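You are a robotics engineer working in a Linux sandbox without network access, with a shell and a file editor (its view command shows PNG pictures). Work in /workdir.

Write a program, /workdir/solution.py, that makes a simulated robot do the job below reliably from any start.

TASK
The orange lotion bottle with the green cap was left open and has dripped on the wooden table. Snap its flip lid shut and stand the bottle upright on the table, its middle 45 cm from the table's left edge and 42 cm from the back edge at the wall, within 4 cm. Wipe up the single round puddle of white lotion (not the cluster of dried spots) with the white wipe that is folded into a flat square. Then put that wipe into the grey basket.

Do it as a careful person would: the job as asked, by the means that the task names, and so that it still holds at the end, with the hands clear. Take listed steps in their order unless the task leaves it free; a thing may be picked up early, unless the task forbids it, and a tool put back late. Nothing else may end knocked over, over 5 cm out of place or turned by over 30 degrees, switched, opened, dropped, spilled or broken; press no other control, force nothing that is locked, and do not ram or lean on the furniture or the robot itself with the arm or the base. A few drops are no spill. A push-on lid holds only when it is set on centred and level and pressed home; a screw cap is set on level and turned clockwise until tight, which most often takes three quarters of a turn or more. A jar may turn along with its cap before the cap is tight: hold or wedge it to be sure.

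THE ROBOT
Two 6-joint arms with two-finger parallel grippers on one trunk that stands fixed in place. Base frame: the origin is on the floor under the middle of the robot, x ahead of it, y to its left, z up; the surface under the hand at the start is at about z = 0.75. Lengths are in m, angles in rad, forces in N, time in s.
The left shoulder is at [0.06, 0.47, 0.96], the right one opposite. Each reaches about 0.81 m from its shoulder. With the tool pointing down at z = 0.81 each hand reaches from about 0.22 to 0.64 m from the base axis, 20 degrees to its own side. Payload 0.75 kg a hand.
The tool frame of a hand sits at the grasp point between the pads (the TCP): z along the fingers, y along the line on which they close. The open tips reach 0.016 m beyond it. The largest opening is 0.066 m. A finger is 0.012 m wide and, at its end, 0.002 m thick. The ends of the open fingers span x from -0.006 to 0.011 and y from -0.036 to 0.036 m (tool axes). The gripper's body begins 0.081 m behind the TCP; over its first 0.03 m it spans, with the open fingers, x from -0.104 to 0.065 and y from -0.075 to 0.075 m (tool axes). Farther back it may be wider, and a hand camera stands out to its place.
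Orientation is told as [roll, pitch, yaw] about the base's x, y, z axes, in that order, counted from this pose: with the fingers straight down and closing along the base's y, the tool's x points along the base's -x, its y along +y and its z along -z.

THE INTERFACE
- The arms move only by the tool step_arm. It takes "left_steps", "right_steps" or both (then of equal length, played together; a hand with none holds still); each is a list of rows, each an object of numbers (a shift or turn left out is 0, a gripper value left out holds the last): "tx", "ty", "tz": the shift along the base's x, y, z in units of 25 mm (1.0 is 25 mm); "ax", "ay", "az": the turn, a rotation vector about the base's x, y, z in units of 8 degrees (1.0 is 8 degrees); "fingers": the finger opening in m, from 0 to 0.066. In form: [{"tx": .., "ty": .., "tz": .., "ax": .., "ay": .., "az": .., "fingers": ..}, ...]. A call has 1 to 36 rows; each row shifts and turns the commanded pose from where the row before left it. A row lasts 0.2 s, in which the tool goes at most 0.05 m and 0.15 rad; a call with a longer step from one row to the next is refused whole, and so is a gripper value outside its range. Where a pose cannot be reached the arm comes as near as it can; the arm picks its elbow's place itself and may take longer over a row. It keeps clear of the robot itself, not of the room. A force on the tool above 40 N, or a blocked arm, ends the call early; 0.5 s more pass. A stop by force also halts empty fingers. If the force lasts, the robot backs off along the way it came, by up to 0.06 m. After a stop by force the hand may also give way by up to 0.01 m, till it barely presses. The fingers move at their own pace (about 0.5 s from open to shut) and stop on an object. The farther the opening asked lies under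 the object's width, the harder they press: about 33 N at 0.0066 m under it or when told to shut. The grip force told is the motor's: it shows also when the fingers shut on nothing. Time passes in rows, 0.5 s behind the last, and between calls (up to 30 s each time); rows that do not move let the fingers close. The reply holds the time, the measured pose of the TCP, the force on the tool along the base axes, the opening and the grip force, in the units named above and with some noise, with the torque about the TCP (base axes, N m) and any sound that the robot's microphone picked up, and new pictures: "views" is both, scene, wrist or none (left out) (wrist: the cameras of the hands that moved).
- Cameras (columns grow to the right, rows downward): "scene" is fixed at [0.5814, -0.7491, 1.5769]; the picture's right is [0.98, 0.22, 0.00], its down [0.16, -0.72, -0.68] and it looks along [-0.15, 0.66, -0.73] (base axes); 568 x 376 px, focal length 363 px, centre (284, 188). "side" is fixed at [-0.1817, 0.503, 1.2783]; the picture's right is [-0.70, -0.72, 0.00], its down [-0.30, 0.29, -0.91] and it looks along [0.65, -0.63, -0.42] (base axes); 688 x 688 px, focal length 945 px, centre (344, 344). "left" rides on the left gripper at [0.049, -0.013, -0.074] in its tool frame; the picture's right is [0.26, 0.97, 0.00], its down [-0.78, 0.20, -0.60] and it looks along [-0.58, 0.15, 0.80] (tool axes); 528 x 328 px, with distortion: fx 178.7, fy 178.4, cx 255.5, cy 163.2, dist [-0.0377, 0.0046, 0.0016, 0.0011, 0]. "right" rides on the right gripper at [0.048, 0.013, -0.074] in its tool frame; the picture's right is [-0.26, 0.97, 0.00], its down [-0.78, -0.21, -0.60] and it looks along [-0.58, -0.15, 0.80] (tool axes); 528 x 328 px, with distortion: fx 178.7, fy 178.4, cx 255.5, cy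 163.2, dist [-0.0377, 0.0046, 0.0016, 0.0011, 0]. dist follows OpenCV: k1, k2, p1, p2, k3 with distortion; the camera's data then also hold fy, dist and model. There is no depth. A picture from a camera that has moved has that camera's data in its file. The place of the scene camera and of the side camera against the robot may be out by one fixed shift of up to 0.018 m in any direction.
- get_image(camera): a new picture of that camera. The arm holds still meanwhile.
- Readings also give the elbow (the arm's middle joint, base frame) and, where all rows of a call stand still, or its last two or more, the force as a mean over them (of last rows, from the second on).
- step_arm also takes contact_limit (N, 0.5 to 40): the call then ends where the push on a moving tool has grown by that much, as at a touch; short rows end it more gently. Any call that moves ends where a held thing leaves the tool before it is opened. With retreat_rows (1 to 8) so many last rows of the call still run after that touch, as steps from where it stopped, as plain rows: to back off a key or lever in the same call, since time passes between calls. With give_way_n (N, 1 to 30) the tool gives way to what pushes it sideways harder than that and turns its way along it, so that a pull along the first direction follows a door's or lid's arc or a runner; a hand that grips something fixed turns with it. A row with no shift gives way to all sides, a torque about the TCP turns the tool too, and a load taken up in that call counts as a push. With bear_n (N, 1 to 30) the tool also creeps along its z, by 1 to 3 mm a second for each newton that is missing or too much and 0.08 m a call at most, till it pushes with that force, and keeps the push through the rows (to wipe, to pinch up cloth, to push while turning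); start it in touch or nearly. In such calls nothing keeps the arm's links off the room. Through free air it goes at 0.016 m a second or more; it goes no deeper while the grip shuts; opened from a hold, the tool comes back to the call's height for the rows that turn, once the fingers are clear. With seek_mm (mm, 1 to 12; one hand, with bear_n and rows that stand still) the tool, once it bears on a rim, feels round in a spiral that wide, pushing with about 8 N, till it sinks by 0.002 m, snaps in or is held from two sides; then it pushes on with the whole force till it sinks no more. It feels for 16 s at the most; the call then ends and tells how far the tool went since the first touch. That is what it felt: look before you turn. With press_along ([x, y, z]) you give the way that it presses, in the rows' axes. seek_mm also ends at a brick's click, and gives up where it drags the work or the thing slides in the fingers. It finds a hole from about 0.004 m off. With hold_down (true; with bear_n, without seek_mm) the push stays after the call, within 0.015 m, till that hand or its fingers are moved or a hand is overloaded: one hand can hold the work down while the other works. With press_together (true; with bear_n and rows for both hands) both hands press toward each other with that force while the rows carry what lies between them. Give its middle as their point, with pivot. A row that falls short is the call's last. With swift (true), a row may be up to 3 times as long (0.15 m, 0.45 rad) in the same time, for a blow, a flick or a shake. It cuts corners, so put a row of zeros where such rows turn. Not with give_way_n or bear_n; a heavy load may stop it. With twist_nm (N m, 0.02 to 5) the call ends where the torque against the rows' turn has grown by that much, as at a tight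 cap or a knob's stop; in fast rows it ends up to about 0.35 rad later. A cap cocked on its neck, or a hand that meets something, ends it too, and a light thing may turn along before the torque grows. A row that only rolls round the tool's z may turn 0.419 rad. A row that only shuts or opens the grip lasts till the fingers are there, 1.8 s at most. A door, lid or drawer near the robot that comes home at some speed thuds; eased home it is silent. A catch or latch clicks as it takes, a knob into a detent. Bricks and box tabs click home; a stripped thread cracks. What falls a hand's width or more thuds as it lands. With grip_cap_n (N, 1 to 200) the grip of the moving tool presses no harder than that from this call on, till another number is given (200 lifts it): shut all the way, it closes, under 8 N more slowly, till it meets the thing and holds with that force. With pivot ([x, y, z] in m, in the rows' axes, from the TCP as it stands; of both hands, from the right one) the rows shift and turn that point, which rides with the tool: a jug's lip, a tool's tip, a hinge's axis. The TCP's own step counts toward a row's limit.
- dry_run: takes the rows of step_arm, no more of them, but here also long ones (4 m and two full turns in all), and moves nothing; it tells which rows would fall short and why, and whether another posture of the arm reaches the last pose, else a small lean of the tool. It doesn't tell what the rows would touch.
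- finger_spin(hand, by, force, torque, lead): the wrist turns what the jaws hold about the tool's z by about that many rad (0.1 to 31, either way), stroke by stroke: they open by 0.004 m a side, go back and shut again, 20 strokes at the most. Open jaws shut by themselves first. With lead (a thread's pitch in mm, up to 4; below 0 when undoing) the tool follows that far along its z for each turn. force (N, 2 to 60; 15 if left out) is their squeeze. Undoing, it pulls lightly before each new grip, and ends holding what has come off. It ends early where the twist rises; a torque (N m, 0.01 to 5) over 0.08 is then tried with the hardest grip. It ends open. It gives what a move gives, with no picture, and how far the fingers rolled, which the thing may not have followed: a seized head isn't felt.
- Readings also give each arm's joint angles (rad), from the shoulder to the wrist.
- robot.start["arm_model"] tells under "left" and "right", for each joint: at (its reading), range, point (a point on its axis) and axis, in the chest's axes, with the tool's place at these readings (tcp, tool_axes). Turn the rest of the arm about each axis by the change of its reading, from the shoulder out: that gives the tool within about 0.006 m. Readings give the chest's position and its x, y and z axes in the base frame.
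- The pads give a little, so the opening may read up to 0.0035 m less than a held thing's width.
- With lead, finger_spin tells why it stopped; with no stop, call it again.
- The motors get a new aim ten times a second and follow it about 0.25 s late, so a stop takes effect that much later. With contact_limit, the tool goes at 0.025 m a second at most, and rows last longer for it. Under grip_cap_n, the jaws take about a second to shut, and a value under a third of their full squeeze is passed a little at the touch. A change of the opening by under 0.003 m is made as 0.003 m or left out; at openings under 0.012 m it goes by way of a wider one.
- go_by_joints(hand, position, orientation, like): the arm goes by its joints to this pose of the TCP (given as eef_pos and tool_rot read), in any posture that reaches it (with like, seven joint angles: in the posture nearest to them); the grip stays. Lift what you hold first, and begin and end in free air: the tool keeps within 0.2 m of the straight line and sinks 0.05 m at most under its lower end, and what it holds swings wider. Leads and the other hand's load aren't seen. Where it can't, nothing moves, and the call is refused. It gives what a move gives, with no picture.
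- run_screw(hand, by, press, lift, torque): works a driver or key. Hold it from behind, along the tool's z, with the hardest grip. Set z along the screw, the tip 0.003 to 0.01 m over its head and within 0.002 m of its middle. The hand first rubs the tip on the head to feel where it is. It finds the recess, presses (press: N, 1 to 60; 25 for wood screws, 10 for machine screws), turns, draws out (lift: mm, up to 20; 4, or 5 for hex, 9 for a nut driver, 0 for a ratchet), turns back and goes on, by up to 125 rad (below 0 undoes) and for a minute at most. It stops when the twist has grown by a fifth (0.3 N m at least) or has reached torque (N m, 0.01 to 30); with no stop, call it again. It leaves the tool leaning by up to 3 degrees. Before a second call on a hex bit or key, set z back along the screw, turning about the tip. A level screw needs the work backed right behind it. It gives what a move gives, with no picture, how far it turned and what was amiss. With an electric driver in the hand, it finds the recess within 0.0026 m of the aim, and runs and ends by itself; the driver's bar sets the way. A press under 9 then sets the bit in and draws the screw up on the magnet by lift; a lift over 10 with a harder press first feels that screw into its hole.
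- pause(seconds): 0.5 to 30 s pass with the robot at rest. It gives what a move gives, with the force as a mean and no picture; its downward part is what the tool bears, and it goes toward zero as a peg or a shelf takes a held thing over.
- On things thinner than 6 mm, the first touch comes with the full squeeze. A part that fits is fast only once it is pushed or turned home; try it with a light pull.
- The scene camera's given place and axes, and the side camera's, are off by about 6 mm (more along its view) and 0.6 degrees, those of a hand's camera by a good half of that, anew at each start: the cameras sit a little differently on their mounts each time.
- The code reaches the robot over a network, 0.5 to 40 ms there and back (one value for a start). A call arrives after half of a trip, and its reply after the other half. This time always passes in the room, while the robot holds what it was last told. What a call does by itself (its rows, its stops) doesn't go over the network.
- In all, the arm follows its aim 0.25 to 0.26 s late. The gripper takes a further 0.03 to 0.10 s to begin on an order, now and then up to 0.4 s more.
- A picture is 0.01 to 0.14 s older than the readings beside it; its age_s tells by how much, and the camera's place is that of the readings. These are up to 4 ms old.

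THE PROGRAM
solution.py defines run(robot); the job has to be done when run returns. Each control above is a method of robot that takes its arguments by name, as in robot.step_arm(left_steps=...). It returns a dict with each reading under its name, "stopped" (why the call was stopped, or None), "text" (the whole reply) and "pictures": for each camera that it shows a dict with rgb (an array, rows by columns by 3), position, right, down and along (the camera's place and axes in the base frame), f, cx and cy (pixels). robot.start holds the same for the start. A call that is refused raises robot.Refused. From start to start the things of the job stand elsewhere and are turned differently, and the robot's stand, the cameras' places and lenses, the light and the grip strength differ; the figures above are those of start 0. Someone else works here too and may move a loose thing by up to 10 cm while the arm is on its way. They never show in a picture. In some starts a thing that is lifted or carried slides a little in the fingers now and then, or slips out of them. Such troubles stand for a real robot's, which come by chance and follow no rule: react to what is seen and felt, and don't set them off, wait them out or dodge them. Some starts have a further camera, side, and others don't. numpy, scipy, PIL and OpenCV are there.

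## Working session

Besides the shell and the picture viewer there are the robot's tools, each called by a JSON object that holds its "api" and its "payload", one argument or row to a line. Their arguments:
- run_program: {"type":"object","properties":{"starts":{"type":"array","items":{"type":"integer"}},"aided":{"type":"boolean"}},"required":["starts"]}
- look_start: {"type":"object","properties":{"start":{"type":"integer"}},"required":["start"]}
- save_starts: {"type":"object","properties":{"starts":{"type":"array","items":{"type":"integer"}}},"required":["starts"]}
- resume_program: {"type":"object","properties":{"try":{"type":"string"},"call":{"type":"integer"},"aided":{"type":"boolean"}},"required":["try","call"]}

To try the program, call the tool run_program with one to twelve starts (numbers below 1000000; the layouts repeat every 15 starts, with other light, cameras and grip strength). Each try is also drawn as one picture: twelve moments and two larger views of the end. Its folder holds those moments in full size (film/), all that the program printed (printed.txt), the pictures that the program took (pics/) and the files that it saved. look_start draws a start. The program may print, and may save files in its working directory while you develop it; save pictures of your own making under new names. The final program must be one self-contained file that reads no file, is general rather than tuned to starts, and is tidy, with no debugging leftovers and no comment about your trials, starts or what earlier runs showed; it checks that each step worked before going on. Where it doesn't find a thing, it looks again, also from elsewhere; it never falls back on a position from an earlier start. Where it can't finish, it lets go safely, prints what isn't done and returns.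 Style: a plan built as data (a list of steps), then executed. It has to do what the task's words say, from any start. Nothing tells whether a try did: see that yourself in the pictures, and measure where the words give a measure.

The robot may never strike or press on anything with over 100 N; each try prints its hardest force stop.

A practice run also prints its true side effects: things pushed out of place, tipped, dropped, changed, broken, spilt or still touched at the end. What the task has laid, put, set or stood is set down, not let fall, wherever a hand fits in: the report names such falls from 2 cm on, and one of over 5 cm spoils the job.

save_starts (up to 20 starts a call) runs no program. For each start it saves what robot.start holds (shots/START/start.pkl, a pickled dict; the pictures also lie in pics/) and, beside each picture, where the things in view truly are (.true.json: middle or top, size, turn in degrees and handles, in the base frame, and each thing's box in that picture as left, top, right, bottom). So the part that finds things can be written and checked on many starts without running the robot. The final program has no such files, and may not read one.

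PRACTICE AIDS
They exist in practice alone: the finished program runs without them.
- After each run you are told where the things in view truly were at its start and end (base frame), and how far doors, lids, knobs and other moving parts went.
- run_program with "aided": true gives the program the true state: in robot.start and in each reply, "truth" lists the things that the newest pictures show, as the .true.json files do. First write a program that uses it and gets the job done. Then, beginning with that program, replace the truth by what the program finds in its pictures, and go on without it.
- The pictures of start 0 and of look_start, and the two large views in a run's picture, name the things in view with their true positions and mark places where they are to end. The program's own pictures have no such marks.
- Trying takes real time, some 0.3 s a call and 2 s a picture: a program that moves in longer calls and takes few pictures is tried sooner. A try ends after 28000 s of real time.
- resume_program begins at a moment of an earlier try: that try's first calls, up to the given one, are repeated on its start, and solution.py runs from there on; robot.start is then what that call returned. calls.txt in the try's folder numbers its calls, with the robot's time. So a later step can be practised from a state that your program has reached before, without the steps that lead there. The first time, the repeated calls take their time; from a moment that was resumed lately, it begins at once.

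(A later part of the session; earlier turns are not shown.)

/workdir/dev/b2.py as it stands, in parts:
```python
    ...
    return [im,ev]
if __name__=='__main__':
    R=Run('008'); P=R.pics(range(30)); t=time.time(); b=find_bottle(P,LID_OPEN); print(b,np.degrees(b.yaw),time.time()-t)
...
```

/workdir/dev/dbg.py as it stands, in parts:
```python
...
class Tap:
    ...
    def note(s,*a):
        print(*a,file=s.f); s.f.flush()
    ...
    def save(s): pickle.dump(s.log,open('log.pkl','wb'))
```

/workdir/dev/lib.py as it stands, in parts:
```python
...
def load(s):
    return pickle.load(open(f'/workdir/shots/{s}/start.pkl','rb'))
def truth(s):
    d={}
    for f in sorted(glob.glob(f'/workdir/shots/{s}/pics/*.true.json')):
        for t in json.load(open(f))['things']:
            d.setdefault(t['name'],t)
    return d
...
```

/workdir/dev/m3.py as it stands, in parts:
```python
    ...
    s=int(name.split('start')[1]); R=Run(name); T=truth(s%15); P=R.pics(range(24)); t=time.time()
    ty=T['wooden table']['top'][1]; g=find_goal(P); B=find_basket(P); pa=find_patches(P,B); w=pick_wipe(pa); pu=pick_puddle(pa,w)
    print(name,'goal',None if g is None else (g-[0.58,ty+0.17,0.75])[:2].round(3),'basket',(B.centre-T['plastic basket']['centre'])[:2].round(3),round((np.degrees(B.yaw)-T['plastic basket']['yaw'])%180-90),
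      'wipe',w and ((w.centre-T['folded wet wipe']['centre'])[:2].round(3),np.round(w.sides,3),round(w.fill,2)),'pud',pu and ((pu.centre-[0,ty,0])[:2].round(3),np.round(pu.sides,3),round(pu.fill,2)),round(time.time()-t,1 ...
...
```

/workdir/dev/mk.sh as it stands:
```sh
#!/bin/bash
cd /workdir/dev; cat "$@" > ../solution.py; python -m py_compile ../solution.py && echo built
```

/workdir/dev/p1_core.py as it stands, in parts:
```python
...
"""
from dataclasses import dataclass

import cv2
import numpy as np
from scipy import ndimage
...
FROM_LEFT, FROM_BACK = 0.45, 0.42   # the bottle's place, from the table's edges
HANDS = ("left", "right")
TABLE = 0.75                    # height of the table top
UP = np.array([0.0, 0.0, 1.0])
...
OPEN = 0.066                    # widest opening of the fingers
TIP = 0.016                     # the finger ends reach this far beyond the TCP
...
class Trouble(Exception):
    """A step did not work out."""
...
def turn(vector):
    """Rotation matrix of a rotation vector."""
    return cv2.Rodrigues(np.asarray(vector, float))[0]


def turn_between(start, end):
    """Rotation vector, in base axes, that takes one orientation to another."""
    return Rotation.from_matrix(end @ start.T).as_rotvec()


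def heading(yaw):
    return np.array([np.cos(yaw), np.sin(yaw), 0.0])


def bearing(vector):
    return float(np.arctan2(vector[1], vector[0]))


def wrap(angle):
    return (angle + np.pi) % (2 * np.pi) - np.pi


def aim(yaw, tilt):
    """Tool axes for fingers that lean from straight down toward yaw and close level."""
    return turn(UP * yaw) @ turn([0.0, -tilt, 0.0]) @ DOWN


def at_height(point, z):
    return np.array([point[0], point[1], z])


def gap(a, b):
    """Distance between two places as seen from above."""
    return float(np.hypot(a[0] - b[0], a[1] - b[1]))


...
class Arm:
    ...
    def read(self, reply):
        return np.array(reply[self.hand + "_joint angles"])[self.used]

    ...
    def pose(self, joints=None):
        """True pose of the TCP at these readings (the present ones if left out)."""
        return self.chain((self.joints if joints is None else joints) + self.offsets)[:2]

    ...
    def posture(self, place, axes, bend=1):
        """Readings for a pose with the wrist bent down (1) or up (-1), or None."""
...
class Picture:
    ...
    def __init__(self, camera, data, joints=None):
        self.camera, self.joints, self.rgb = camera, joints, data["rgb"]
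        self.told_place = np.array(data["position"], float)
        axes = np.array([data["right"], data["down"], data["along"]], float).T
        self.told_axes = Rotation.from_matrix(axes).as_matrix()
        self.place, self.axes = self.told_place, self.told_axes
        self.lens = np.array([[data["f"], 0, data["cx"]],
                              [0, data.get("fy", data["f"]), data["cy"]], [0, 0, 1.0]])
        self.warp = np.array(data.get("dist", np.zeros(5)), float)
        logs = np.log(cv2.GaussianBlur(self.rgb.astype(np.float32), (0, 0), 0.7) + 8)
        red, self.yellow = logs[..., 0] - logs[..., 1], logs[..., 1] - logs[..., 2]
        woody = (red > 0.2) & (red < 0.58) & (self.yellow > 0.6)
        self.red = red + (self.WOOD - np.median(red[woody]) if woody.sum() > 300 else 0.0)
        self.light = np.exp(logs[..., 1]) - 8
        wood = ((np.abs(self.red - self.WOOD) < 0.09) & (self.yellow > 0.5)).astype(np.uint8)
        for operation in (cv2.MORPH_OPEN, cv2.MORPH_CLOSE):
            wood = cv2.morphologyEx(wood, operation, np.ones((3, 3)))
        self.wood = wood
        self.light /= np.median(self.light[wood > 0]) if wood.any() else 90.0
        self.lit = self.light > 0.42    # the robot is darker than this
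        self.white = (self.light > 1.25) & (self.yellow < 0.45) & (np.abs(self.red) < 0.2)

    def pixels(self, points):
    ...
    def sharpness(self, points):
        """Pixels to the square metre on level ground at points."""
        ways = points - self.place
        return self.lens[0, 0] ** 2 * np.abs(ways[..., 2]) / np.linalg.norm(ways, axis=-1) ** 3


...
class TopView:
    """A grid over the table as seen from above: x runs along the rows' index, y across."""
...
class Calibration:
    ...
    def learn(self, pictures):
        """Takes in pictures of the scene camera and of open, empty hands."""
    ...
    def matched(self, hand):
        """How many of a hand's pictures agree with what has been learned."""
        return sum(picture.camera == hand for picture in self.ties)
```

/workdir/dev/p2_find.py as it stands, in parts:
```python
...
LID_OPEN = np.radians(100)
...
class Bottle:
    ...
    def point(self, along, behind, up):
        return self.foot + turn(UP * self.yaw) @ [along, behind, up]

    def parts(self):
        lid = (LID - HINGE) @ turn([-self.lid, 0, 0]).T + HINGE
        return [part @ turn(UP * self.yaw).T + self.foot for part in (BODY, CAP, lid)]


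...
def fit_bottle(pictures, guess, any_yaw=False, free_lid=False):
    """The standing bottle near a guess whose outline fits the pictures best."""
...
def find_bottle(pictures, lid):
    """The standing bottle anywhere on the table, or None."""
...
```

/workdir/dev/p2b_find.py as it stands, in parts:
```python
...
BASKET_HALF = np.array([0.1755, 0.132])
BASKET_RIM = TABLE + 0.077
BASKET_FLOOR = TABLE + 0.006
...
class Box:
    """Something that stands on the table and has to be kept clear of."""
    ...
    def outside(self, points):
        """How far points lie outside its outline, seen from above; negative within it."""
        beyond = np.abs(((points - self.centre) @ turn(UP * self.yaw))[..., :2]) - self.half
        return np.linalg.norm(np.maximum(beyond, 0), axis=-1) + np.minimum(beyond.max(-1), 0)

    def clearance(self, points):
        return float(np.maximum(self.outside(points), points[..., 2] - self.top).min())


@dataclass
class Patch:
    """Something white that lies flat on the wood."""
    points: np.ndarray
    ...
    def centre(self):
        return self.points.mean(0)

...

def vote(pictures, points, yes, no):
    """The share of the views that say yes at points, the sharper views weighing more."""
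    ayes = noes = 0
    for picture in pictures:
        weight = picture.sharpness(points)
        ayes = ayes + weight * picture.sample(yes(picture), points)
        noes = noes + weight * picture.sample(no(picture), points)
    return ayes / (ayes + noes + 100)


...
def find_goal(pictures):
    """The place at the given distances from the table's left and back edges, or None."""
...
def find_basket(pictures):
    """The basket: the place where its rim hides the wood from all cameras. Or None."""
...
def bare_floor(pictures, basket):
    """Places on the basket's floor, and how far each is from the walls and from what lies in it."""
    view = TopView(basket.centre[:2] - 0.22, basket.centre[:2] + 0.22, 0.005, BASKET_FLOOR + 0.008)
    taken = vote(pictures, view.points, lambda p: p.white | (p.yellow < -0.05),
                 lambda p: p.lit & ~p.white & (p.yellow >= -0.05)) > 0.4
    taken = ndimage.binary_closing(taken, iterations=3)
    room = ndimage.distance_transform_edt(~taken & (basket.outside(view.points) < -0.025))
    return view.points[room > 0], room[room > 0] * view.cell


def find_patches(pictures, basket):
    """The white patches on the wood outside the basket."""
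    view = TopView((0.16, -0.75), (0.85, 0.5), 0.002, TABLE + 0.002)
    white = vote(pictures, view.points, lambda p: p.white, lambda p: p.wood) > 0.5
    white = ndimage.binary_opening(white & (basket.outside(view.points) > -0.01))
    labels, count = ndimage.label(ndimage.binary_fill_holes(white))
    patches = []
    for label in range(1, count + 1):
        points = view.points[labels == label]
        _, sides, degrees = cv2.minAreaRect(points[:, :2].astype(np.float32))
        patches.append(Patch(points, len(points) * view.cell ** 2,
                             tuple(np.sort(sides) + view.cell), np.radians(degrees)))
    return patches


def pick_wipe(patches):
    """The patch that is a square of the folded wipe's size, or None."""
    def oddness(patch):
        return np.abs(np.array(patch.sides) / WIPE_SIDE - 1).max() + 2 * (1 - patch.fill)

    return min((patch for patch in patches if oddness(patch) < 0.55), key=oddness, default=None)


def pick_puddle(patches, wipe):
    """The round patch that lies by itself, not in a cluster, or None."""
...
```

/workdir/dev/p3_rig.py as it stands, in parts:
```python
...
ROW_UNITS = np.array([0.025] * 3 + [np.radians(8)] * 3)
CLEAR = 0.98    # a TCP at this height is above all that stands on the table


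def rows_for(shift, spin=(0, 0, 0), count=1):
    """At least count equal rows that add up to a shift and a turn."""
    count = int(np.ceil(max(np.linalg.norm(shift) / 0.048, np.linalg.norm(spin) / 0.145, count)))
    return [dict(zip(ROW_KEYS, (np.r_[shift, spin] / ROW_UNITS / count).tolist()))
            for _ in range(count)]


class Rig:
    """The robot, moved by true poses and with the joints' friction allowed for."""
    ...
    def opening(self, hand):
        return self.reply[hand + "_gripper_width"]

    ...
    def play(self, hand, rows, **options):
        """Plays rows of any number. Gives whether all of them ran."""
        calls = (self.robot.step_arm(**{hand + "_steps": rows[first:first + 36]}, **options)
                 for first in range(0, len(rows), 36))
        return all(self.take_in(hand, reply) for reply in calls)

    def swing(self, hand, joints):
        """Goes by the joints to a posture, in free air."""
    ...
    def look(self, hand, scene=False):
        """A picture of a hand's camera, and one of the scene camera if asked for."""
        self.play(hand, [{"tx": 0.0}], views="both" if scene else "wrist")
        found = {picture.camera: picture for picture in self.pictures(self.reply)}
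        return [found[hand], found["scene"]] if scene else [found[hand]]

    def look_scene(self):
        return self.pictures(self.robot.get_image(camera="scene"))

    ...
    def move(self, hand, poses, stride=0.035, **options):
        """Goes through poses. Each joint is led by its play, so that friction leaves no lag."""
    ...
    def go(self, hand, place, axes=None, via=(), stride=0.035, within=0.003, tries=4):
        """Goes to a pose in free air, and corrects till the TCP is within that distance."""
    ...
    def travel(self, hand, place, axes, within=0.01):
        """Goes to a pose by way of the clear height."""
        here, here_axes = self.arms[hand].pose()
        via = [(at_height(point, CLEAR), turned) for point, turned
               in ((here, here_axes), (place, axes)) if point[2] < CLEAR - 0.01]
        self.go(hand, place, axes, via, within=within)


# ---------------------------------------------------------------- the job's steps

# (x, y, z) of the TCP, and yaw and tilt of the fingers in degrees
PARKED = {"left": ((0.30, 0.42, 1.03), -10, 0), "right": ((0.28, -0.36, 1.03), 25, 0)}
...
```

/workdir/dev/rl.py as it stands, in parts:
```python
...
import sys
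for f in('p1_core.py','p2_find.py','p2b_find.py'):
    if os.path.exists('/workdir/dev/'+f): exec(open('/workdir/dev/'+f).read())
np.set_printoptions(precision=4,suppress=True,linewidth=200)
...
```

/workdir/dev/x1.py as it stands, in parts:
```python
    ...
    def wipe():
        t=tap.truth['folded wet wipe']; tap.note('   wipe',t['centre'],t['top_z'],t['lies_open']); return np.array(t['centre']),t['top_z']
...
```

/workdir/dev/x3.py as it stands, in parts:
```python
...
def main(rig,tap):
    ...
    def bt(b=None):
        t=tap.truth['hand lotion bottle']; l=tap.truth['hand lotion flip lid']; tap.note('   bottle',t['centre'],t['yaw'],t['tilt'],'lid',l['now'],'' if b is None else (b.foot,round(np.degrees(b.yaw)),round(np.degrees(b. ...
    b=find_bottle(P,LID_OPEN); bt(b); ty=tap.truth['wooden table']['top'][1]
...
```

View /workdir/view/a.png

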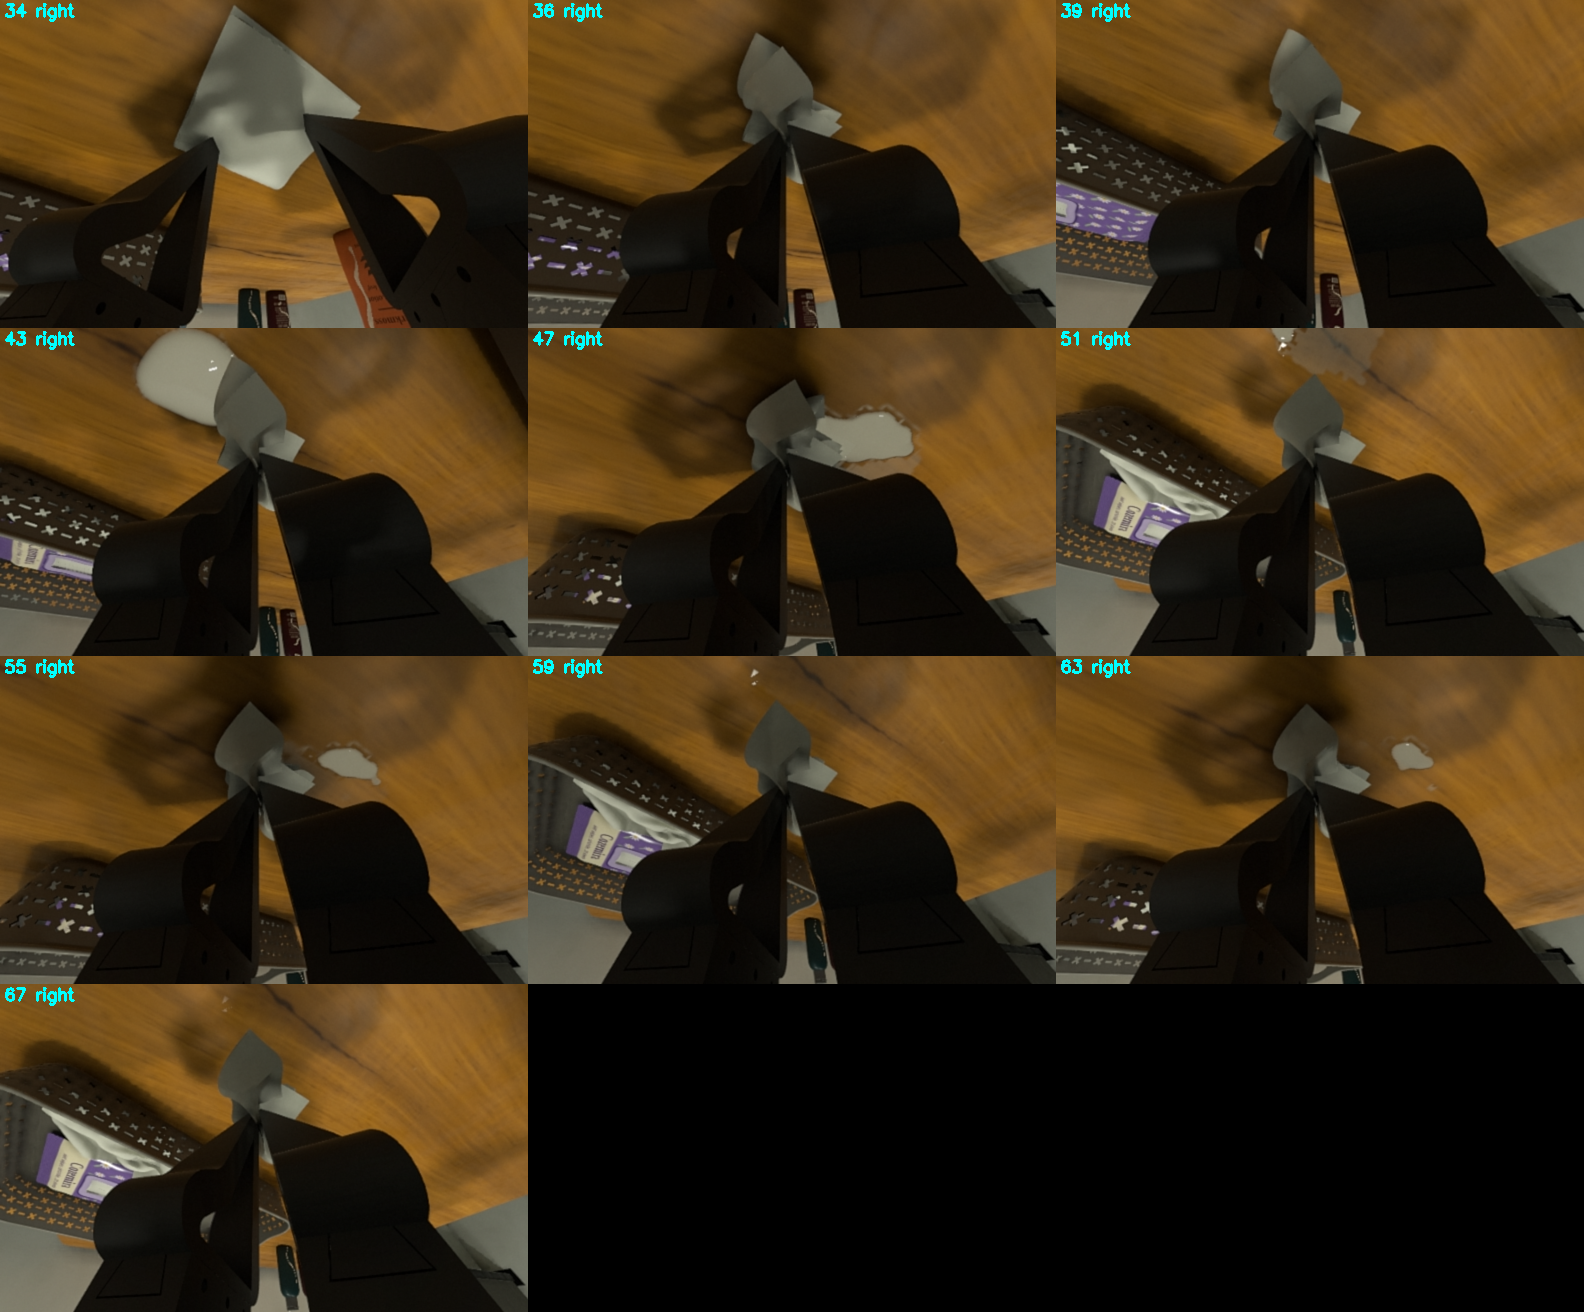

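```bash
cd /workdir/dev; python - <<'E'
s=open('p1_core.py').read()
s=s.replace('''        self.white = (self.light > 1.25) & (self.yellow < 0.45) & (np.abs(self.red) < 0.2)
''','''        self.pale = (self.light > 0.65) & (self.yellow < 0.45) & (np.abs(self.red) < 0.2)
''')
s=s.replace('''from dataclasses import dataclass
''','''from dataclasses import dataclass
from itertools import product
from typing import Callable
''')
s=s.replace('''HANDS = ("left", "right")
''','''LEFT, RIGHT = HANDS = ("left", "right")
''')
open('p1_core.py','w').write(s)

s=open('p2b_find.py').read()
s=s.replace('''def vote(pictures, points, yes, no):
    """The share of the views that say yes at points, the sharper views weighing more."""
    ayes = noes = 0
    for picture in pictures:
        weight = picture.sharpness(points)
''','''def vote(pictures, points, yes, no, screen=None):
    """The share of the views that say yes at points, the sharper views weighing more."""
    ayes = noes = 0
    for picture in pictures:
        weight = picture.sharpness(points)
        if screen:
            weight *= ~screen.hides(points, picture.place)
''')
s=s.replace('''        return float(np.maximum(self.outside(points), points[..., 2] - self.top).min())
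''','''        return float(np.maximum(self.outside(points), points[..., 2] - self.top).min())

    def hides(self, points, eye):
        rise = (eye - points) * (self.top - points[..., 2:]) / (eye[2] - points[..., 2:])
        return np.any([self.outside(points + part * rise) < 0 for part in (0.1, 0.5, 1)], 0)
''')
s=s.replace('''    taken = vote(pictures, view.points, lambda p: p.white | (p.yellow < -0.05),
                 lambda p: p.lit & ~p.white & (p.yellow >= -0.05)) > 0.4
    taken = ndimage.binary_closing(taken, iterations=3)
''','''
    def filled(picture):
        return (picture.light > 1.25) | (picture.yellow < -0.05)

    taken = vote(pictures, view.points, filled, lambda p: p.lit & ~filled(p)) > 0.4
    taken = ndimage.binary_closing(taken, iterations=3)
''')
s=s.replace('''    white = vote(pictures, view.points, lambda p: p.white, lambda p: p.wood) > 0.5
    white = ndimage.binary_opening(white & (basket.outside(view.points) > -0.01))
    labels, count = ndimage.label(ndimage.binary_fill_holes(white))
''','''    white = vote(pictures, view.points, lambda p: p.pale, lambda p: p.wood, basket) > 0.5
    labels, count = ndimage.label(ndimage.binary_fill_holes(ndimage.binary_opening(white)))
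''')
s+='''

def find_lotion(pictures, puddle, basket):
    """The places round the puddle where all cameras that see them show lotion on the wood."""
    view = TopView(puddle.centre[:2] - 0.07, puddle.centre[:2] + 0.07, 0.002)

    def milky(picture):
        return picture.lit & (picture.yellow < 0.68 * np.median(picture.yellow[picture.wood > 0]))

    share = vote(pictures, view.points, milky, lambda p: p.lit & ~milky(p), basket)
    return view.points[ndimage.binary_opening(share > 0.7, np.ones((2, 2)))]
'''
open('p2b_find.py','w').write(s)

s=open('p3_rig.py').read()
s=s[:s.index("\n\n# ---------------------------------------------------------------- the job's steps")]
s=s.replace('''CLEAR = 0.98    # a TCP at this height is above all that stands on the table
''','''CLEAR = 0.98    # a TCP at this height is above all that stands on the table
HIGH = 1.02     # and from this height the arm may swing by its joints
STILL = [{"tx": 0.0}]
''')
s=s.replace('''self.play(hand, [{"tx": 0.0}], views''','''self.play(hand, STILL, views''')
s+='''
    def withdraw(self, hand):
        """Backs away along the fingers, then rises to where the arm may swing."""
        place, axes = self.arms[hand].pose()
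        if place[2] < CLEAR:
            back = place - (0.06 if place[2] < 0.86 else 0.0) * axes[:, 2]
            self.go(hand, at_height(back, HIGH), via=[(back, axes)], stride=0.02, within=0.02)

    def fly(self, hand, place, axes):
        """Goes to a high pose with the wrist bent down, from any posture."""
        self.withdraw(hand)
        arm = self.arms[hand]
        if arm.joints[4] > 0.3:
            self.move(hand, [(place, axes)])
        else:
            self.swing(hand, arm.posture(place, axes))
'''
open('p3_rig.py','w').write(s)
E
cat > p4_job.py <<'E'


# ---------------------------------------------------------------- choosing a way

PLATFORM = Box(np.array([-0.14, 0.0, 0.0]), 0.0, np.array([0.3, 1.0]), TABLE + 0.07)


def hand_outline(opening):
    """Points on the outside of a gripper, in its tool axes."""
    fingers = [(x * (0.008 + 0.25 * back), y * (opening / 2 + 0.003 + 0.35 * back), TIP - back)
               for back, x, y in product(np.linspace(0, 0.097, 8), (-1, 1), (-1, 1))]
    body = product(np.linspace(-0.104, 0.065, 7), np.linspace(-0.075, 0.075, 7), (-0.081, -0.111))
    return np.array(fingers + list(body))


def strain(arm, track, outline, obstacles):
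    """0 for a way that is clear and easy for the arm, 1 or more for one not to be taken."""
    if track is None:
        return np.inf
    joints = np.array(track)
    points = np.array([place + outline @ axes.T for place, axes in map(arm.pose, track)])
    clearance = min(obstacle.clearance(points) for obstacle in obstacles)
    leeway = np.minimum(joints - arm.limits[0], arm.limits[1] - joints).min()
    return max(0.0, 1 - clearance / 0.015, 1 - leeway / 0.1,
               (max(map(arm.stretch, track)) - 0.51) / 0.07,
               (0.26 - np.abs(joints[:, 4]).min()) / 0.2)


def easiest(options, purpose):
    """Of (strain, choice) pairs, the first choice without strain, else the one with the least."""
    least, best = 1.0, None
    for cost, choice in options:
        if cost < least:
            least, best = cost, choice
        if least == 0:
            break
    if best is None:
        raise Trouble(f"there is no clear way to {purpose}")
    return best


# ---------------------------------------------------------------- the steps of the job

# (x, y, z) of the TCP, and yaw and tilt of the fingers in degrees
PARKED = {LEFT: ((0.30, 0.42, 1.03), -10, 0), RIGHT: ((0.28, -0.36, 1.03), 25, 0)}
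LOOKOUTS = {
    RIGHT: [((0.30, -0.10, 1.00), 45, 0), ((0.33, -0.15, 0.99), 80, 45),
            ((0.44, -0.22, 1.05), 0, 0), ((0.30, -0.22, 0.98), 10, 15), PARKED[RIGHT]],
    LEFT: [((0.34, 0.26, 1.00), -45, 25), ((0.40, 0.27, 0.99), -80, 50),
           ((0.42, 0.20, 1.03), -80, 0), ((0.54, 0.36, 1.04), 0, 10),
           ((0.38, 0.32, 1.05), 0, 0), PARKED[LEFT]],
}

GRIP_HEIGHT = 0.085     # the bottle is held this far above its foot
LIFT = 0.02             # and carried this far above the table
STAND_OFF = 0.07        # the hand waits this far back before it closes in on the bottle
WORK_SPOT = np.array([0.33, 0.04, TABLE])   # both hands reach a bottle here with ease
WORK_YAW = np.radians(-100)
THUMB = np.array([0.007, 0.0, TIP])         # the edge of the shut fingers that pushes the lid
# The thumb's way over the lid, as (behind the bottle's middle, above its foot)
SWEEP = [(0.032, 0.144), (0.020, 0.144), (0.008, 0.144), (-0.002, 0.141), (-0.008, 0.140)]
PAD = np.array([0.002, 0.0, TIP])           # the middle of the finger ends
PINCH = 0.05            # opening with which the wipe is gathered
LANE = 0.014            # distance between two strokes of the wipe


def pose_of(entry):
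    place, yaw, tilt = entry
    return np.array(place), aim(np.radians(yaw), np.radians(tilt))


def yaw_of(axes):
    return wrap(bearing(axes[:, 1]) - np.pi / 2)


def tilt_of(axes):
    return float(np.arccos(-axes[2, 2]))


class Job:
    """What is known of the table, and the steps. A step that goes wrong raises Trouble."""

    def __init__(self, robot):
        self.rig = Rig(robot)
        self.overview = self.rig.pictures(robot.start)
        self.goal = self.basket = self.bottle = self.wipe = self.puddle = None
        self.rounds = {hand: 0 for hand in HANDS}
        self.bottle_lost = False
        self.bottle_turn = 0.0  # yaw of the held bottle less that of the hand
        self.wipe_spot = None   # where the wipe was last let go or lost

    # -------- looking

    def look_round(self, hand):
        """Pictures from a hand's lookouts. Each further round looks from somewhere else."""
        shift = 0.025 * heading(2.4 * self.rounds[hand]) * bool(self.rounds[hand])
        self.rounds[hand] += 1
        pictures = []
        for place, axes in map(pose_of, LOOKOUTS[hand]):
            self.rig.fly(hand, place + shift, axes)
            pictures += self.rig.look(hand)
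        return pictures

    def survey(self):
        calibration = self.rig.calibration
        earlier = [] if self.rounds[LEFT] else self.overview
        self.overview = earlier + self.look_round(RIGHT) + self.look_round(LEFT)
        self.overview += self.rig.look_scene()
        calibration.learn(self.overview)
        self.goal = find_goal(calibration.pictures)
        self.bottle = find_bottle(self.overview, LID_OPEN)
        self.basket = find_basket(self.overview)
        if self.basket:
            patches = find_patches(self.overview, self.basket)
            self.wipe = pick_wipe(patches)
            self.puddle = pick_puddle(patches, self.wipe)

    def check_survey(self):
        if min(self.rig.calibration.matched(hand) for hand in HANDS) < 3:
            raise Trouble("too few pictures agree on where the hands are")
        things = {"table's edges": self.goal, "bottle": self.bottle, "basket": self.basket,
                  "folded wipe": self.wipe, "puddle": self.puddle}
        missing = [name for name, thing in things.items() if thing is None]
        if missing:
            raise Trouble("not found: " + ", ".join(missing))

    def park(self, hand):
        self.rig.fly(hand, *pose_of(PARKED[hand]))

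    # -------- the bottle

    def holds_bottle(self):
        return 0.018 < self.rig.opening(LEFT) < 0.045 and self.rig.reply["left_grip_force"] > 4

    def seek_bottle(self):
        found = find_bottle(self.look_round(LEFT) + self.rig.look_scene(), self.bottle.lid)
        if found is None:
            raise Trouble("the bottle is not to be seen standing on the table")
        self.bottle, self.bottle_lost = found, False

    def sight_bottle(self):
        """Looks at the bottle from the left hand, and makes sure that it is where it was."""
        found = fit_bottle(self.rig.look(LEFT, scene=True), self.bottle)
        if (found.match < 0.5 or gap(found.foot, self.bottle.foot) > 0.015
                or abs(wrap(found.yaw - self.bottle.yaw)) > 0.35):
            raise Trouble("the bottle is no longer where it was")
        self.bottle = found

    def grasps(self):
        """Ways to take the bottle by its flat sides, from under the lid."""
        arm, grip = self.rig.arms[LEFT], self.bottle.point(0, 0, GRIP_HEIGHT)
        outward = bearing(grip - arm.shoulder)
        sides = sorted(self.bottle.yaw + np.array([0, np.pi]), key=lambda a: abs(wrap(a - outward)))
        for skew, tilt, side in product((0, 15, -15, 30, -30), (60, 50, 70, 42), sides):
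            axes = aim(side + np.radians(skew), np.radians(tilt))
            ready = grip - STAND_OFF * axes[:, 2]
            joints = arm.posture(at_height(ready, HIGH), axes, -1)
            if joints is not None:
                track = self.rig.track(LEFT, [(ready, axes), (grip, axes)], joints=joints)
                cost = strain(arm, track, hand_outline(OPEN), [self.basket, PLATFORM])
                yield cost + abs(skew) / 100, (axes, joints)

    def take_bottle(self):
        rig = self.rig
        if self.holds_bottle():
            return
        rig.withdraw(LEFT)
        if rig.opening(LEFT) < OPEN - 0.003:
            rig.grip(LEFT, OPEN)
        if self.bottle_lost:
            self.seek_bottle()
        self.bottle_lost = True
        axes, joints = easiest(self.grasps(), "take the bottle")
        rig.swing(LEFT, joints)
        for back, within in ((STAND_OFF, 0.003), (0.045, 0.004), (0.02, 0.004), (0.0, 0.002)):
            place = self.bottle.point(0, 0, GRIP_HEIGHT) - back * axes[:, 2]
            rig.go(LEFT, place, axes, stride=0.035 if back == STAND_OFF else 0.01, within=within)
            if back > 0.04:
                self.sight_bottle()
        rig.grip(LEFT, 0.0, grip_cap_n=15)
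        if not self.holds_bottle():
            raise Trouble("the fingers did not close on the bottle")
        self.bottle_turn = np.pi * round(wrap(self.bottle.yaw - yaw_of(axes)) / np.pi)

    def carries(self, stands):
        """Ways to bring the held bottle to one of the (foot, yaw of the hand) given."""
        arm = self.rig.arms[LEFT]
        place, axes = arm.pose()
        held = Bottle(-GRIP_HEIGHT * UP, yaw_of(axes), 0.0).parts()[0] @ axes
        outline = np.vstack([hand_outline(0.05), held])
        start = at_height(place, TABLE + GRIP_HEIGHT + LIFT)
        for detour, (foot, yaw) in product((0.0, 0.07), stands):
            end, end_axes = foot + (GRIP_HEIGHT + LIFT) * UP, aim(yaw, tilt_of(axes))
            halfway = ((start + end) / 2 + [0, detour, 0],
                       turn(turn_between(axes, end_axes) / 2) @ axes)
            poses = [(start, axes), halfway, (end, end_axes), (end - LIFT * UP, end_axes)]
            track = self.rig.track(LEFT, poses, stride=0.02)
            yield strain(arm, track, outline, [self.basket, PLATFORM]), poses

    def carry_bottle(self, stands):
        """Brings the held bottle low over the table to a stand and sets it down, still held."""
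        rig = self.rig
        lifted, halfway, over, (down, axes) = easiest(self.carries(stands), "carry the bottle")
        rig.go(LEFT, *lifted, stride=0.006, within=0.005)
        rig.go(LEFT, *over, via=[halfway], stride=0.015)
        rig.go(LEFT, down + 0.006 * UP, axes, stride=0.004)
        rig.go(LEFT, down - 0.001 * UP, axes, stride=0.003, within=0.002, tries=2)
        if not self.holds_bottle():
            raise Trouble("the bottle slipped out of the fingers")
        self.bottle = Bottle(at_height(rig.place(LEFT), TABLE),
                             wrap(yaw_of(rig.axes(LEFT)) + self.bottle_turn), self.bottle.lid)

    def work_stands(self):
        """Clear places near the work spot, the nearest first."""
        spots = TopView(WORK_SPOT[:2] - 0.03, WORK_SPOT[:2] + 0.13, 0.015).points.reshape(-1, 3)
        soiled = np.vstack([self.wipe.points[::7], self.puddle.points[::7]])
        spots = [spot for spot in spots if np.linalg.norm(soiled - spot, axis=1).min() > 0.05
                 and self.basket.outside(spot) > 0.06]
        return [(spot, WORK_YAW) for spot in sorted(spots, key=lambda s: gap(s, WORK_SPOT))[:12]]

    def snap_lid(self):
        """The left hand holds the bottle on the table; the right folds the lid over and presses."""
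        rig = self.rig
        if not self.holds_bottle():
            self.take_bottle()
            self.carry_bottle(self.work_stands())
        toward = yaw_of(rig.axes(LEFT)) + np.pi
        axes = aim(toward, np.radians(45))

        def thumb_at(behind, up):
            return self.bottle.point(0, behind, up) - axes @ THUMB

        rig.grip(RIGHT, 0.0)
        rig.travel(RIGHT, thumb_at(0.02, 0.165) - 0.04 * heading(toward), axes)
        pictures = rig.look(RIGHT)
        rig.go(RIGHT, thumb_at(0.045, 0.145), axes, stride=0.01, within=0.002)
        self.bottle = fit_bottle(pictures + rig.look(RIGHT), self.bottle)
        rig.heard = ""
        for behind, up in SWEEP:
            rig.go(RIGHT, thumb_at(behind, up), axes, stride=0.005, tries=2)
        for _ in range(10):
            up = (rig.place(RIGHT) + rig.axes(RIGHT) @ THUMB)[2] - TABLE
            if "click" in rig.heard or not rig.move(RIGHT, [(thumb_at(behind, up - 0.003), axes)]):
                break
        rig.go(RIGHT, rig.place(RIGHT) + 0.03 * UP, axes, within=0.01)

    def check_lid(self):
        rig, bottle = self.rig, self.bottle
        toward = yaw_of(rig.axes(LEFT)) + np.pi
        above = bottle.point(0, 0, 0.17) - 0.06 * heading(toward), rig.axes(RIGHT)
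        rig.go(RIGHT, bottle.point(0, 0, 0.135) - 0.065 * heading(toward),
               aim(toward, np.radians(65)), via=[above], within=0.01)
        seen = fit_bottle(rig.look(RIGHT), Bottle(bottle.foot, bottle.yaw, 0.1), free_lid=True)
        self.park(RIGHT)
        if seen.lid > np.radians(25 if "click" in rig.heard else 3):
            raise Trouble("the lid has not snapped shut")
        bottle.lid = 0.0

    def goal_stands(self):
        """Stands at the goal, and a little off it on the side away from the basket."""
        outward = bearing(self.goal - self.rig.arms[LEFT].shoulder)
        away = max(map(heading, np.arange(12) * np.pi / 6),
                   key=lambda way: self.basket.outside(self.goal + 0.01 * way))
        return [(self.goal + shift * away, outward + np.radians(swerve))
                for shift, swerve in product((0.0, 0.012), (-20, -35, 0, -50, 20))]

    def stand_bottle(self):
        rig = self.rig
        self.take_bottle()
        self.carry_bottle(self.goal_stands())
        rig.grip(LEFT, 0.055)
        rig.go(LEFT, rig.place(LEFT) - STAND_OFF * rig.axes(LEFT)[:, 2], stride=0.01, within=0.01)

    def check_bottle(self):
        self.sight_bottle()
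        if gap(self.bottle.foot, self.goal) > 0.022:
            raise Trouble("the bottle stands off its place")
        self.park(LEFT)

    # -------- the wipe

    def obstacles(self):
        bottle = Box(self.bottle.foot, self.bottle.yaw, np.array([0.03, 0.018]), TABLE + 0.135)
        return [bottle, PLATFORM]

    def upright_axes(self, spots, opening, purpose):
        """Axes with which the right hand's finger ends can touch all of these spots."""
        arm = self.rig.arms[RIGHT]

        def options():
            for tilt, yaw in product((8, 0, 16), (45, 20, 70, 0, 90)):
                axes = aim(np.radians(yaw), np.radians(tilt))
                track = self.rig.track(RIGHT, [(spot - axes @ PAD, axes) for spot in spots])
                yield strain(arm, track and track[-1:] + track[len(track) // 2:],
                             hand_outline(opening), self.obstacles() + [self.basket]), axes

        return easiest(options(), purpose)

    def holds_wipe(self):
        return 0.0006 < self.rig.opening(RIGHT) < 0.012

    def sight_wipe(self, pictures):
        """Finds the wipe anew. Gives how far it lies from where it was."""
        found = pick_wipe(find_patches(pictures, self.basket))
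        if found is None:
            raise Trouble("the wipe is not to be seen")
        moved, self.wipe = gap(found.centre, self.wipe.centre), found
        return moved

    def take_wipe(self):
        """Presses the open fingers on the wipe and gathers a fold between them."""
        rig = self.rig
        if self.holds_wipe():
            return
        rig.withdraw(RIGHT)
        rig.grip(RIGHT, PINCH)
        for _ in range(3):
            spot = at_height(self.wipe.centre, TABLE)
            axes = self.upright_axes([at_height(spot, CLEAR), spot], PINCH, "take the wipe")
            rig.travel(RIGHT, spot + 0.11 * UP - axes @ PAD, axes)
            if self.sight_wipe(rig.look(RIGHT, scene=True)) < 0.015:
                break
        place = at_height(self.wipe.centre, TABLE) - axes @ PAD
        rig.go(RIGHT, place + 0.045 * UP, axes)
        rig.go(RIGHT, place + 0.012 * UP, axes, stride=0.01, within=0.002)
        rig.play(RIGHT, STILL * 8, bear_n=4)
        rig.play(RIGHT, [{"fingers": 0.0}] * 3, bear_n=4)
        rig.go(RIGHT, place + 0.07 * UP, axes, stride=0.01, within=0.015)

    def check_wipe(self):
        if not self.holds_wipe():
            raise Trouble("the wipe is not in the fingers")

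    def rub(self, points, way):
        """Strokes to and fro along a way, lane by lane, over these points of the table."""
        rig, side = self.rig, np.cross(UP, way)
        along, across = points @ way, points @ side
        lanes = np.linspace(across.min(), across.max(), int(np.ptp(across) / LANE) + 2)
        ends = [along.min() - 0.018, along.max() + 0.018]
        path = [end * way + lane * side + TABLE * UP for number, lane in enumerate(lanes)
                for end in (ends if number % 2 == 0 else ends[::-1])]
        axes = self.upright_axes([at_height(path[0], CLEAR)] + path, 0.0, "reach the puddle")
        rig.go(RIGHT, path[0] + 0.06 * UP - axes @ PAD, axes, within=0.01)
        rig.go(RIGHT, path[0] + 0.012 * UP - axes @ PAD, axes, stride=0.01, tries=2)
        rig.play(RIGHT, STILL * 5, bear_n=3)
        for start, end in zip(path[::2], path[1::2]):
            pad = rig.place(RIGHT) + rig.axes(RIGHT) @ PAD
            rows = rows_for(at_height(start - pad, 0), count=3)
            rig.play(RIGHT, rows + rows_for(end - start, count=gap(start, end) / 0.008), bear_n=3)
            self.check_wipe()
        rig.go(RIGHT, rig.place(RIGHT) + 0.06 * UP, axes, stride=0.01, within=0.015)

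    def lotion_left(self):
        """Looks at the puddle's place from both sides. Gives the points with lotion on them."""
        rig, axes = self.rig, aim(np.radians(45), np.radians(8))
        pictures = []
        for side in (-0.06, 0.06):
            place = at_height(self.puddle.centre, TABLE + 0.13) + side * axes[:, 1]
            rig.go(RIGHT, place, axes, within=0.015)
            pictures += rig.look(RIGHT, scene=side > 0)
        return find_lotion(pictures, self.puddle, self.basket)

    def wipe_puddle(self):
        self.take_wipe()
        self.check_wipe()
        points = self.puddle.points
        for way in (heading(-np.pi / 2), heading(0.0), heading(np.pi / 2)):
            self.rub(points, way)
            self.lotion_left()

    def check_puddle(self):
        if len(self.lotion_left()) > 5:
            raise Trouble("there is still lotion on the table")

    def drops(self, pictures):
        """Poses in which the wipe touches the basket's bare floor, the roomiest first."""
        arm = self.rig.arms[RIGHT]
        spots, room = bare_floor(pictures, self.basket)
        reach = np.linalg.norm((spots - arm.shoulder)[:, :2], axis=1)
        order = np.argsort(0.25 * np.maximum(reach - 0.52, 0) - np.minimum(room, 0.05))
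        outline = hand_outline(0.04)
        for spot, tilt, swerve in product(spots[order[:400:16]], (10, 20), (0, -30, 30)):
            axes = aim(bearing(spot - arm.shoulder) + np.radians(swerve), np.radians(tilt))
            place = at_height(spot, BASKET_FLOOR + 0.012) - axes @ PAD
            points = place + outline @ axes.T
            if self.basket.outside(points[points[:, 2] < BASKET_RIM + 0.012]).max() < -0.025:
                track = self.rig.track(RIGHT, [(at_height(place, 0.92), axes), (place, axes)])
                yield strain(arm, track, outline, self.obstacles()), (place, axes)

    def bin_wipe(self):
        rig = self.rig
        self.take_wipe()
        self.check_wipe()
        place, axes = easiest(self.drops(self.overview), "reach into the basket")
        rig.go(RIGHT, at_height(place, 0.92), axes,
               via=[(at_height(rig.place(RIGHT), 0.92), rig.axes(RIGHT))], within=0.005)
        rig.look(RIGHT, scene=True)
        rig.go(RIGHT, place + 0.025 * UP, axes, stride=0.015, within=0.005)
        rig.go(RIGHT, place, axes, stride=0.008, tries=2)
        rig.look(RIGHT)
        rig.grip(RIGHT, 0.04)
        self.wipe_spot = place
        rig.go(RIGHT, at_height(place, 0.92), axes, stride=0.012, within=0.015)

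    def check_basket(self):
        self.rig.look(RIGHT, scene=True)

    def clear_hands(self):
        for hand in HANDS:
            self.park(hand)

    def check_hands(self):
        if min(self.rig.place(hand)[2] for hand in HANDS) < CLEAR:
            raise Trouble("a hand is still low over the table")

    # -------- when something goes wrong

    def recover(self):
        """Takes the hands that hold nothing out of the way."""
        if not self.holds_wipe():
            self.park(RIGHT)
        if not self.holds_bottle():
            self.rig.withdraw(LEFT)

    def let_go(self):
        """Sets down what is held, and takes the hands away."""
        self.recover()


# ---------------------------------------------------------------- the plan

@dataclass
class Step:
    what: str
    do: Callable
    check: Callable
    tries: int


PLAN = [
    Step("look the table over", Job.survey, Job.check_survey, tries=3),
    Step("snap the bottle's lid shut", Job.snap_lid, Job.check_lid, tries=5),
    Step("stand the bottle at its place", Job.stand_bottle, Job.check_bottle, tries=5),
    Step("pick up the folded wipe", Job.take_wipe, Job.check_wipe, tries=5),
    Step("wipe up the puddle", Job.wipe_puddle, Job.check_puddle, tries=1),
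    Step("put the wipe into the basket", Job.bin_wipe, Job.check_basket, tries=4),
    Step("take the hands away", Job.clear_hands, Job.check_hands, tries=2),
]


def attempt(job, what, *actions):
    """Runs actions on the job. Gives whether all of them went well."""
    try:
        for action in actions:
            action(job)
    except (Trouble, job.rig.robot.Refused) as trouble:
        print(f"{what}: {trouble}")
        return False
    return True


def carry_out(job, step):
    for _ in range(step.tries):
        if attempt(job, step.what, step.do, step.check):
            return True
        attempt(job, "getting clear", Job.recover)
    return False


def run(robot):
    job = Job(robot)
    for number, step in enumerate(PLAN):
        if not carry_out(job, step):
            attempt(job, "letting go", Job.let_go)
            print("Not done: " + "; ".join(rest.what for rest in PLAN[number:]))
            return
    print("All steps are done.")
E
cat > dbg2.py <<'E'
_run=run; _Job=Job; _print=print
def run(robot):
    global print
    tap=Tap(robot); made=[]
    def tr():
        out=[]
        for n in('hand lotion bottle','folded wet wipe','plastic basket'):
            t=tap.truth.get(n)
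            if t: out+= [n.split()[-1],t['centre'],t.get('yaw',''),t.get('tilt',t.get('top_z'))]
        if 'hand lotion flip lid' in tap.truth: out+=['lid',tap.truth['hand lotion flip lid']['now']]
        return out
    upd=tap.upd; last=[None]
    def upd2(rep):
        upd(rep)
        if rep.get('truth') and tr()!=last[0]: last[0]=tr(); tap.pending=last[0]
    tap.upd=upd2; tap.pending=None; note=tap.note
    def note2(*a):
        note(*a)
        if tap.pending: note('      TRUTH',*tap.pending); tap.pending=None
    tap.note=note2
    def print(*a): tap.note('!!!!',*a); _print(f'[{len(tap.log)}]',*a)
    init=_Job.__init__
    def init2(s,r): init(s,r); tap.rig=s.rig; made.append(s)
    _Job.__init__=init2
    def show(v):
        if isinstance(v,Bottle): return f'Bottle({v.foot[:2]} yaw {np.degrees(v.yaw):.0f} lid {np.degrees(v.lid):.0f} m {v.match:.2f})'
        if isinstance(v,Box): return f'Box({v.centre[:2]} {np.degrees(v.yaw):.0f})'
        if isinstance(v,Patch): return f'Patch({v.centre[:2]} {np.round(v.sides,3)} {v.fill:.2f})'
        if isinstance(v,np.ndarray) and v.ndim==2: return f'{len(v)} pts'
        return str(v)
    G=globals()
    for n in('fit_bottle','find_goal','find_basket','pick_wipe','pick_puddle','find_lotion','find_bunched_wipe','wipe_in_fingers'):
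        if n in G:
            def w(*a,_f=G[n],_n=n,**k):
                r=_f(*a,**k); tap.note('   ->',_n,show(r)); return r
            G[n]=w
    _e=easiest
    def e2(options,purpose):
        seen=[]; t=_time.process_time()
        def g():
            for o in options: seen.append(round(float(o[0]),2)); yield o
        try: return _e(g(),purpose)
        finally: tap.note('   -> easiest',purpose,len(seen),min(seen,default=None),seen[:12],'%.1fs'%(_time.process_time()-t))
    G['easiest']=e2
    _a=attempt
    def a2(job,what,*x): tap.note('====',what); return _a(job,what,*x)
    G['attempt']=a2
    try: _run(tap)
    finally:
        tap.save(); c=made[0].rig.calibration; tap.note('cal',[c.matched(h) for h in HANDS],'calls',len(tap.log),'t',tap.log[-1].get('time_s'))
E
cat > mkd.sh <<'E'
#!/bin/bash
cd /workdir/dev; ./mk.sh p1_core.py p2_find.py p2b_find.py p3_rig.py p4_job.py dbg.py dbg2.py
E
chmod +x mkd.sh; ./mkd.sh
cat > pl.py <<'E'
# offline planning check with true layouts
from lib import *
import time,sys
for f in('p1_core.py','p2_find.py','p2b_find.py','p3_rig.py','p4_job.py'): exec(open('/workdir/dev/'+f).read())
np.set_printoptions(precision=3,suppress=True,linewidth=200)
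class Fake:
    def __init__(s,st): s.start=st
def best(opts):
    seen=[];ch=[]
    for c,x in opts:
        seen.append(c); ch.append(x)
        if c==0: break
    if not seen: return np.inf,None,0
    k=int(np.argmin(seen)); return seen[k],ch[k],k
def mk(s):
    j=Job(Fake(load(s))); T=truth(s); ty=T['wooden table']['top'][1]
    j.goal=np.array([0.575,ty+0.18,0.75]); b=T['plastic basket']; j.basket=Box(at_height(b['centre'],0.75),np.radians(b['yaw']+90),BASKET_HALF,BASKET_RIM)
    t=T['hand lotion bottle']; j.bottle=Bottle(at_height(t['centre'],0.75),np.radians(t['yaw']),LID_OPEN)
    g=TopView((-0.04,-0.04),(0.04,0.04),0.002).points.reshape(-1,3)
    j.wipe=Patch(g+[0.339,ty+0.092,0],0.0064,(0.08,0.08),0); j.puddle=Patch(g[np.hypot(g[:,0],g[:,1])<0.034]+[0.28,ty-0.045,0],0.003,(0.06,0.07),0)
    return j
def bottle(j):
    arm=j.rig.arms[LEFT]; c,x,k=best(j.grasps()); out=[(round(c,2),k)]
    if c>=1: return out
    axes,q=x; g=j.bottle.point(0,0,GRIP_HEIGHT); arm.joints=j.rig.track(LEFT,[(g-0.07*axes[:,2],axes),(g,axes)],joints=q)[-1]
    for st in(j.work_stands(),j.goal_stands()):
        c,x,k=best(j.carries(st)); out.append((round(c,2),k))
        if c>=1: return out
        arm.joints=j.rig.track(LEFT,x)[-1]; out.append(x[-1][0][:2].round(2).tolist())
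    return out
if __name__=='__main__':
  for s in range(15):
    j=mk(s); t=time.time(); o=bottle(j); j.bottle=Bottle(j.goal,0,0); r=j.rig.arms[RIGHT]; r.joints=r.posture(*pose_of(PARKED[RIGHT]))
    _e=easiest
    def easiest(opts,p):
        c,x,k=best(opts); o.append((p[:9],round(c,2),k)); return x
    sp=at_height(j.wipe.centre,0.75); j.upright_axes([at_height(sp,CLEAR),sp],PINCH,'wipe')
    sp=at_height(j.puddle.centre,0.75); j.upright_axes([at_height(sp,CLEAR)]+[sp+[a,b,0] for a in(-0.05,0.05) for b in(-0.05,0.05)],0,'pud')
    easiest=_e
    print(s,'goal clear %.3f'%j.basket.outside(j.goal),str(o).replace('np.float64',''),round(time.time()-t,1))
E
python pl.py
```

```text
built
0 goal clear 0.254 [(0.0, 0), (0.0, 0), [0.33, 0.1], (0.0, 0), [0.57, 0.1], ('wipe', 0.55, 12), ('pud', 0.0, 0)] 0.2
1 goal clear 0.154 [(0.0, 2), (0.0, 0), [0.33, 0.06], (0.0, 0), [0.57, 0.05], ('wipe', 0.01, 10), ('pud', 0.0, 0)] 0.2
2 goal clear 0.121 [(0.0, 0), (0.0, 0), [0.33, 0.06], (0.0, 0), [0.57, 0.05], ('wipe', 0.01, 10), ('pud', 0.0, 0)] 0.2
3 goal clear 0.053 [(0.0, 0), (0.0, 0), [0.33, 0.04], (0.28, 19), [0.57, 0.01], ('wipe', 0.0, 1), ('pud', 0.0, 0)] 0.3
4 goal clear 0.153 [(0.0, 0), (0.0, 0), [0.33, 0.1], (0.0, 0), [0.57, 0.1], ('wipe', 0.55, 12), ('pud', 0.0, 0)] 0.2
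5 goal clear 0.224 [(0.0, 0), (0.0, 0), [0.33, 0.04], (0.28, 19), [0.57, 0.01], ('wipe', 0.0, 0), ('pud', 0.0, 0)] 0.3
6 goal clear 0.154 [(0.0, 0), (0.0, 0), [0.33, 0.06], (0.0, 0), [0.57, 0.05], ('wipe', 0.01, 10), ('pud', 0.0, 0)] 0.2
7 goal clear 0.130 [(0.0, 0), (0.0, 0), [0.33, 0.1], (0.0, 0), [0.57, 0.1], ('wipe', 0.55, 12), ('pud', 0.0, 0)] 0.2
8 goal clear 0.110 [(0.0, 2), (0.0, 0), [0.33, 0.04], (0.0, 7), [0.57, 0.01], ('wipe', 0.0, 0), ('pud', 0.0, 0)] 0.2
9 goal clear 0.068 [(0.0, 0), (0.0, 0), [0.33, 0.06], (0.0, 0), [0.57, 0.05], ('wipe', 0.01, 10), ('pud', 0.0, 0)] 0.2
10 goal clear 0.153 [(0.0, 0), (0.0, 0), [0.33, 0.06], (0.0, 0), [0.57, 0.05], ('wipe', 0.16, 11), ('pud', 0.29, 3)] 0.4
11 goal clear 0.104 [(0.0, 0), (0.0, 0), [0.33, 0.1], (0.0, 0), [0.57, 0.1], ('wipe', 0.55, 12), ('pud', 0.0, 0)] 0.2
12 goal clear 0.149 [(0.0, 0), (0.0, 0), [0.33, 0.06], (0.0, 0), [0.57, 0.05], ('wipe', 0.01, 10), ('pud', 0.0, 0)] 0.2
13 goal clear 0.099 [(0.0, 0), (0.0, 0), [0.33, 0.1], (0.0, 0), [0.57, 0.1], ('wipe', 0.55, 12), ('pud', 0.0, 0)] 0.2
14 goal clear 0.122 [(0.0, 0), (0.0, 0), [0.33, 0.1], (0.0, 0), [0.57, 0.1], ('wipe', 0.55, 12), ('pud', 0.0, 0)] 0.2
```

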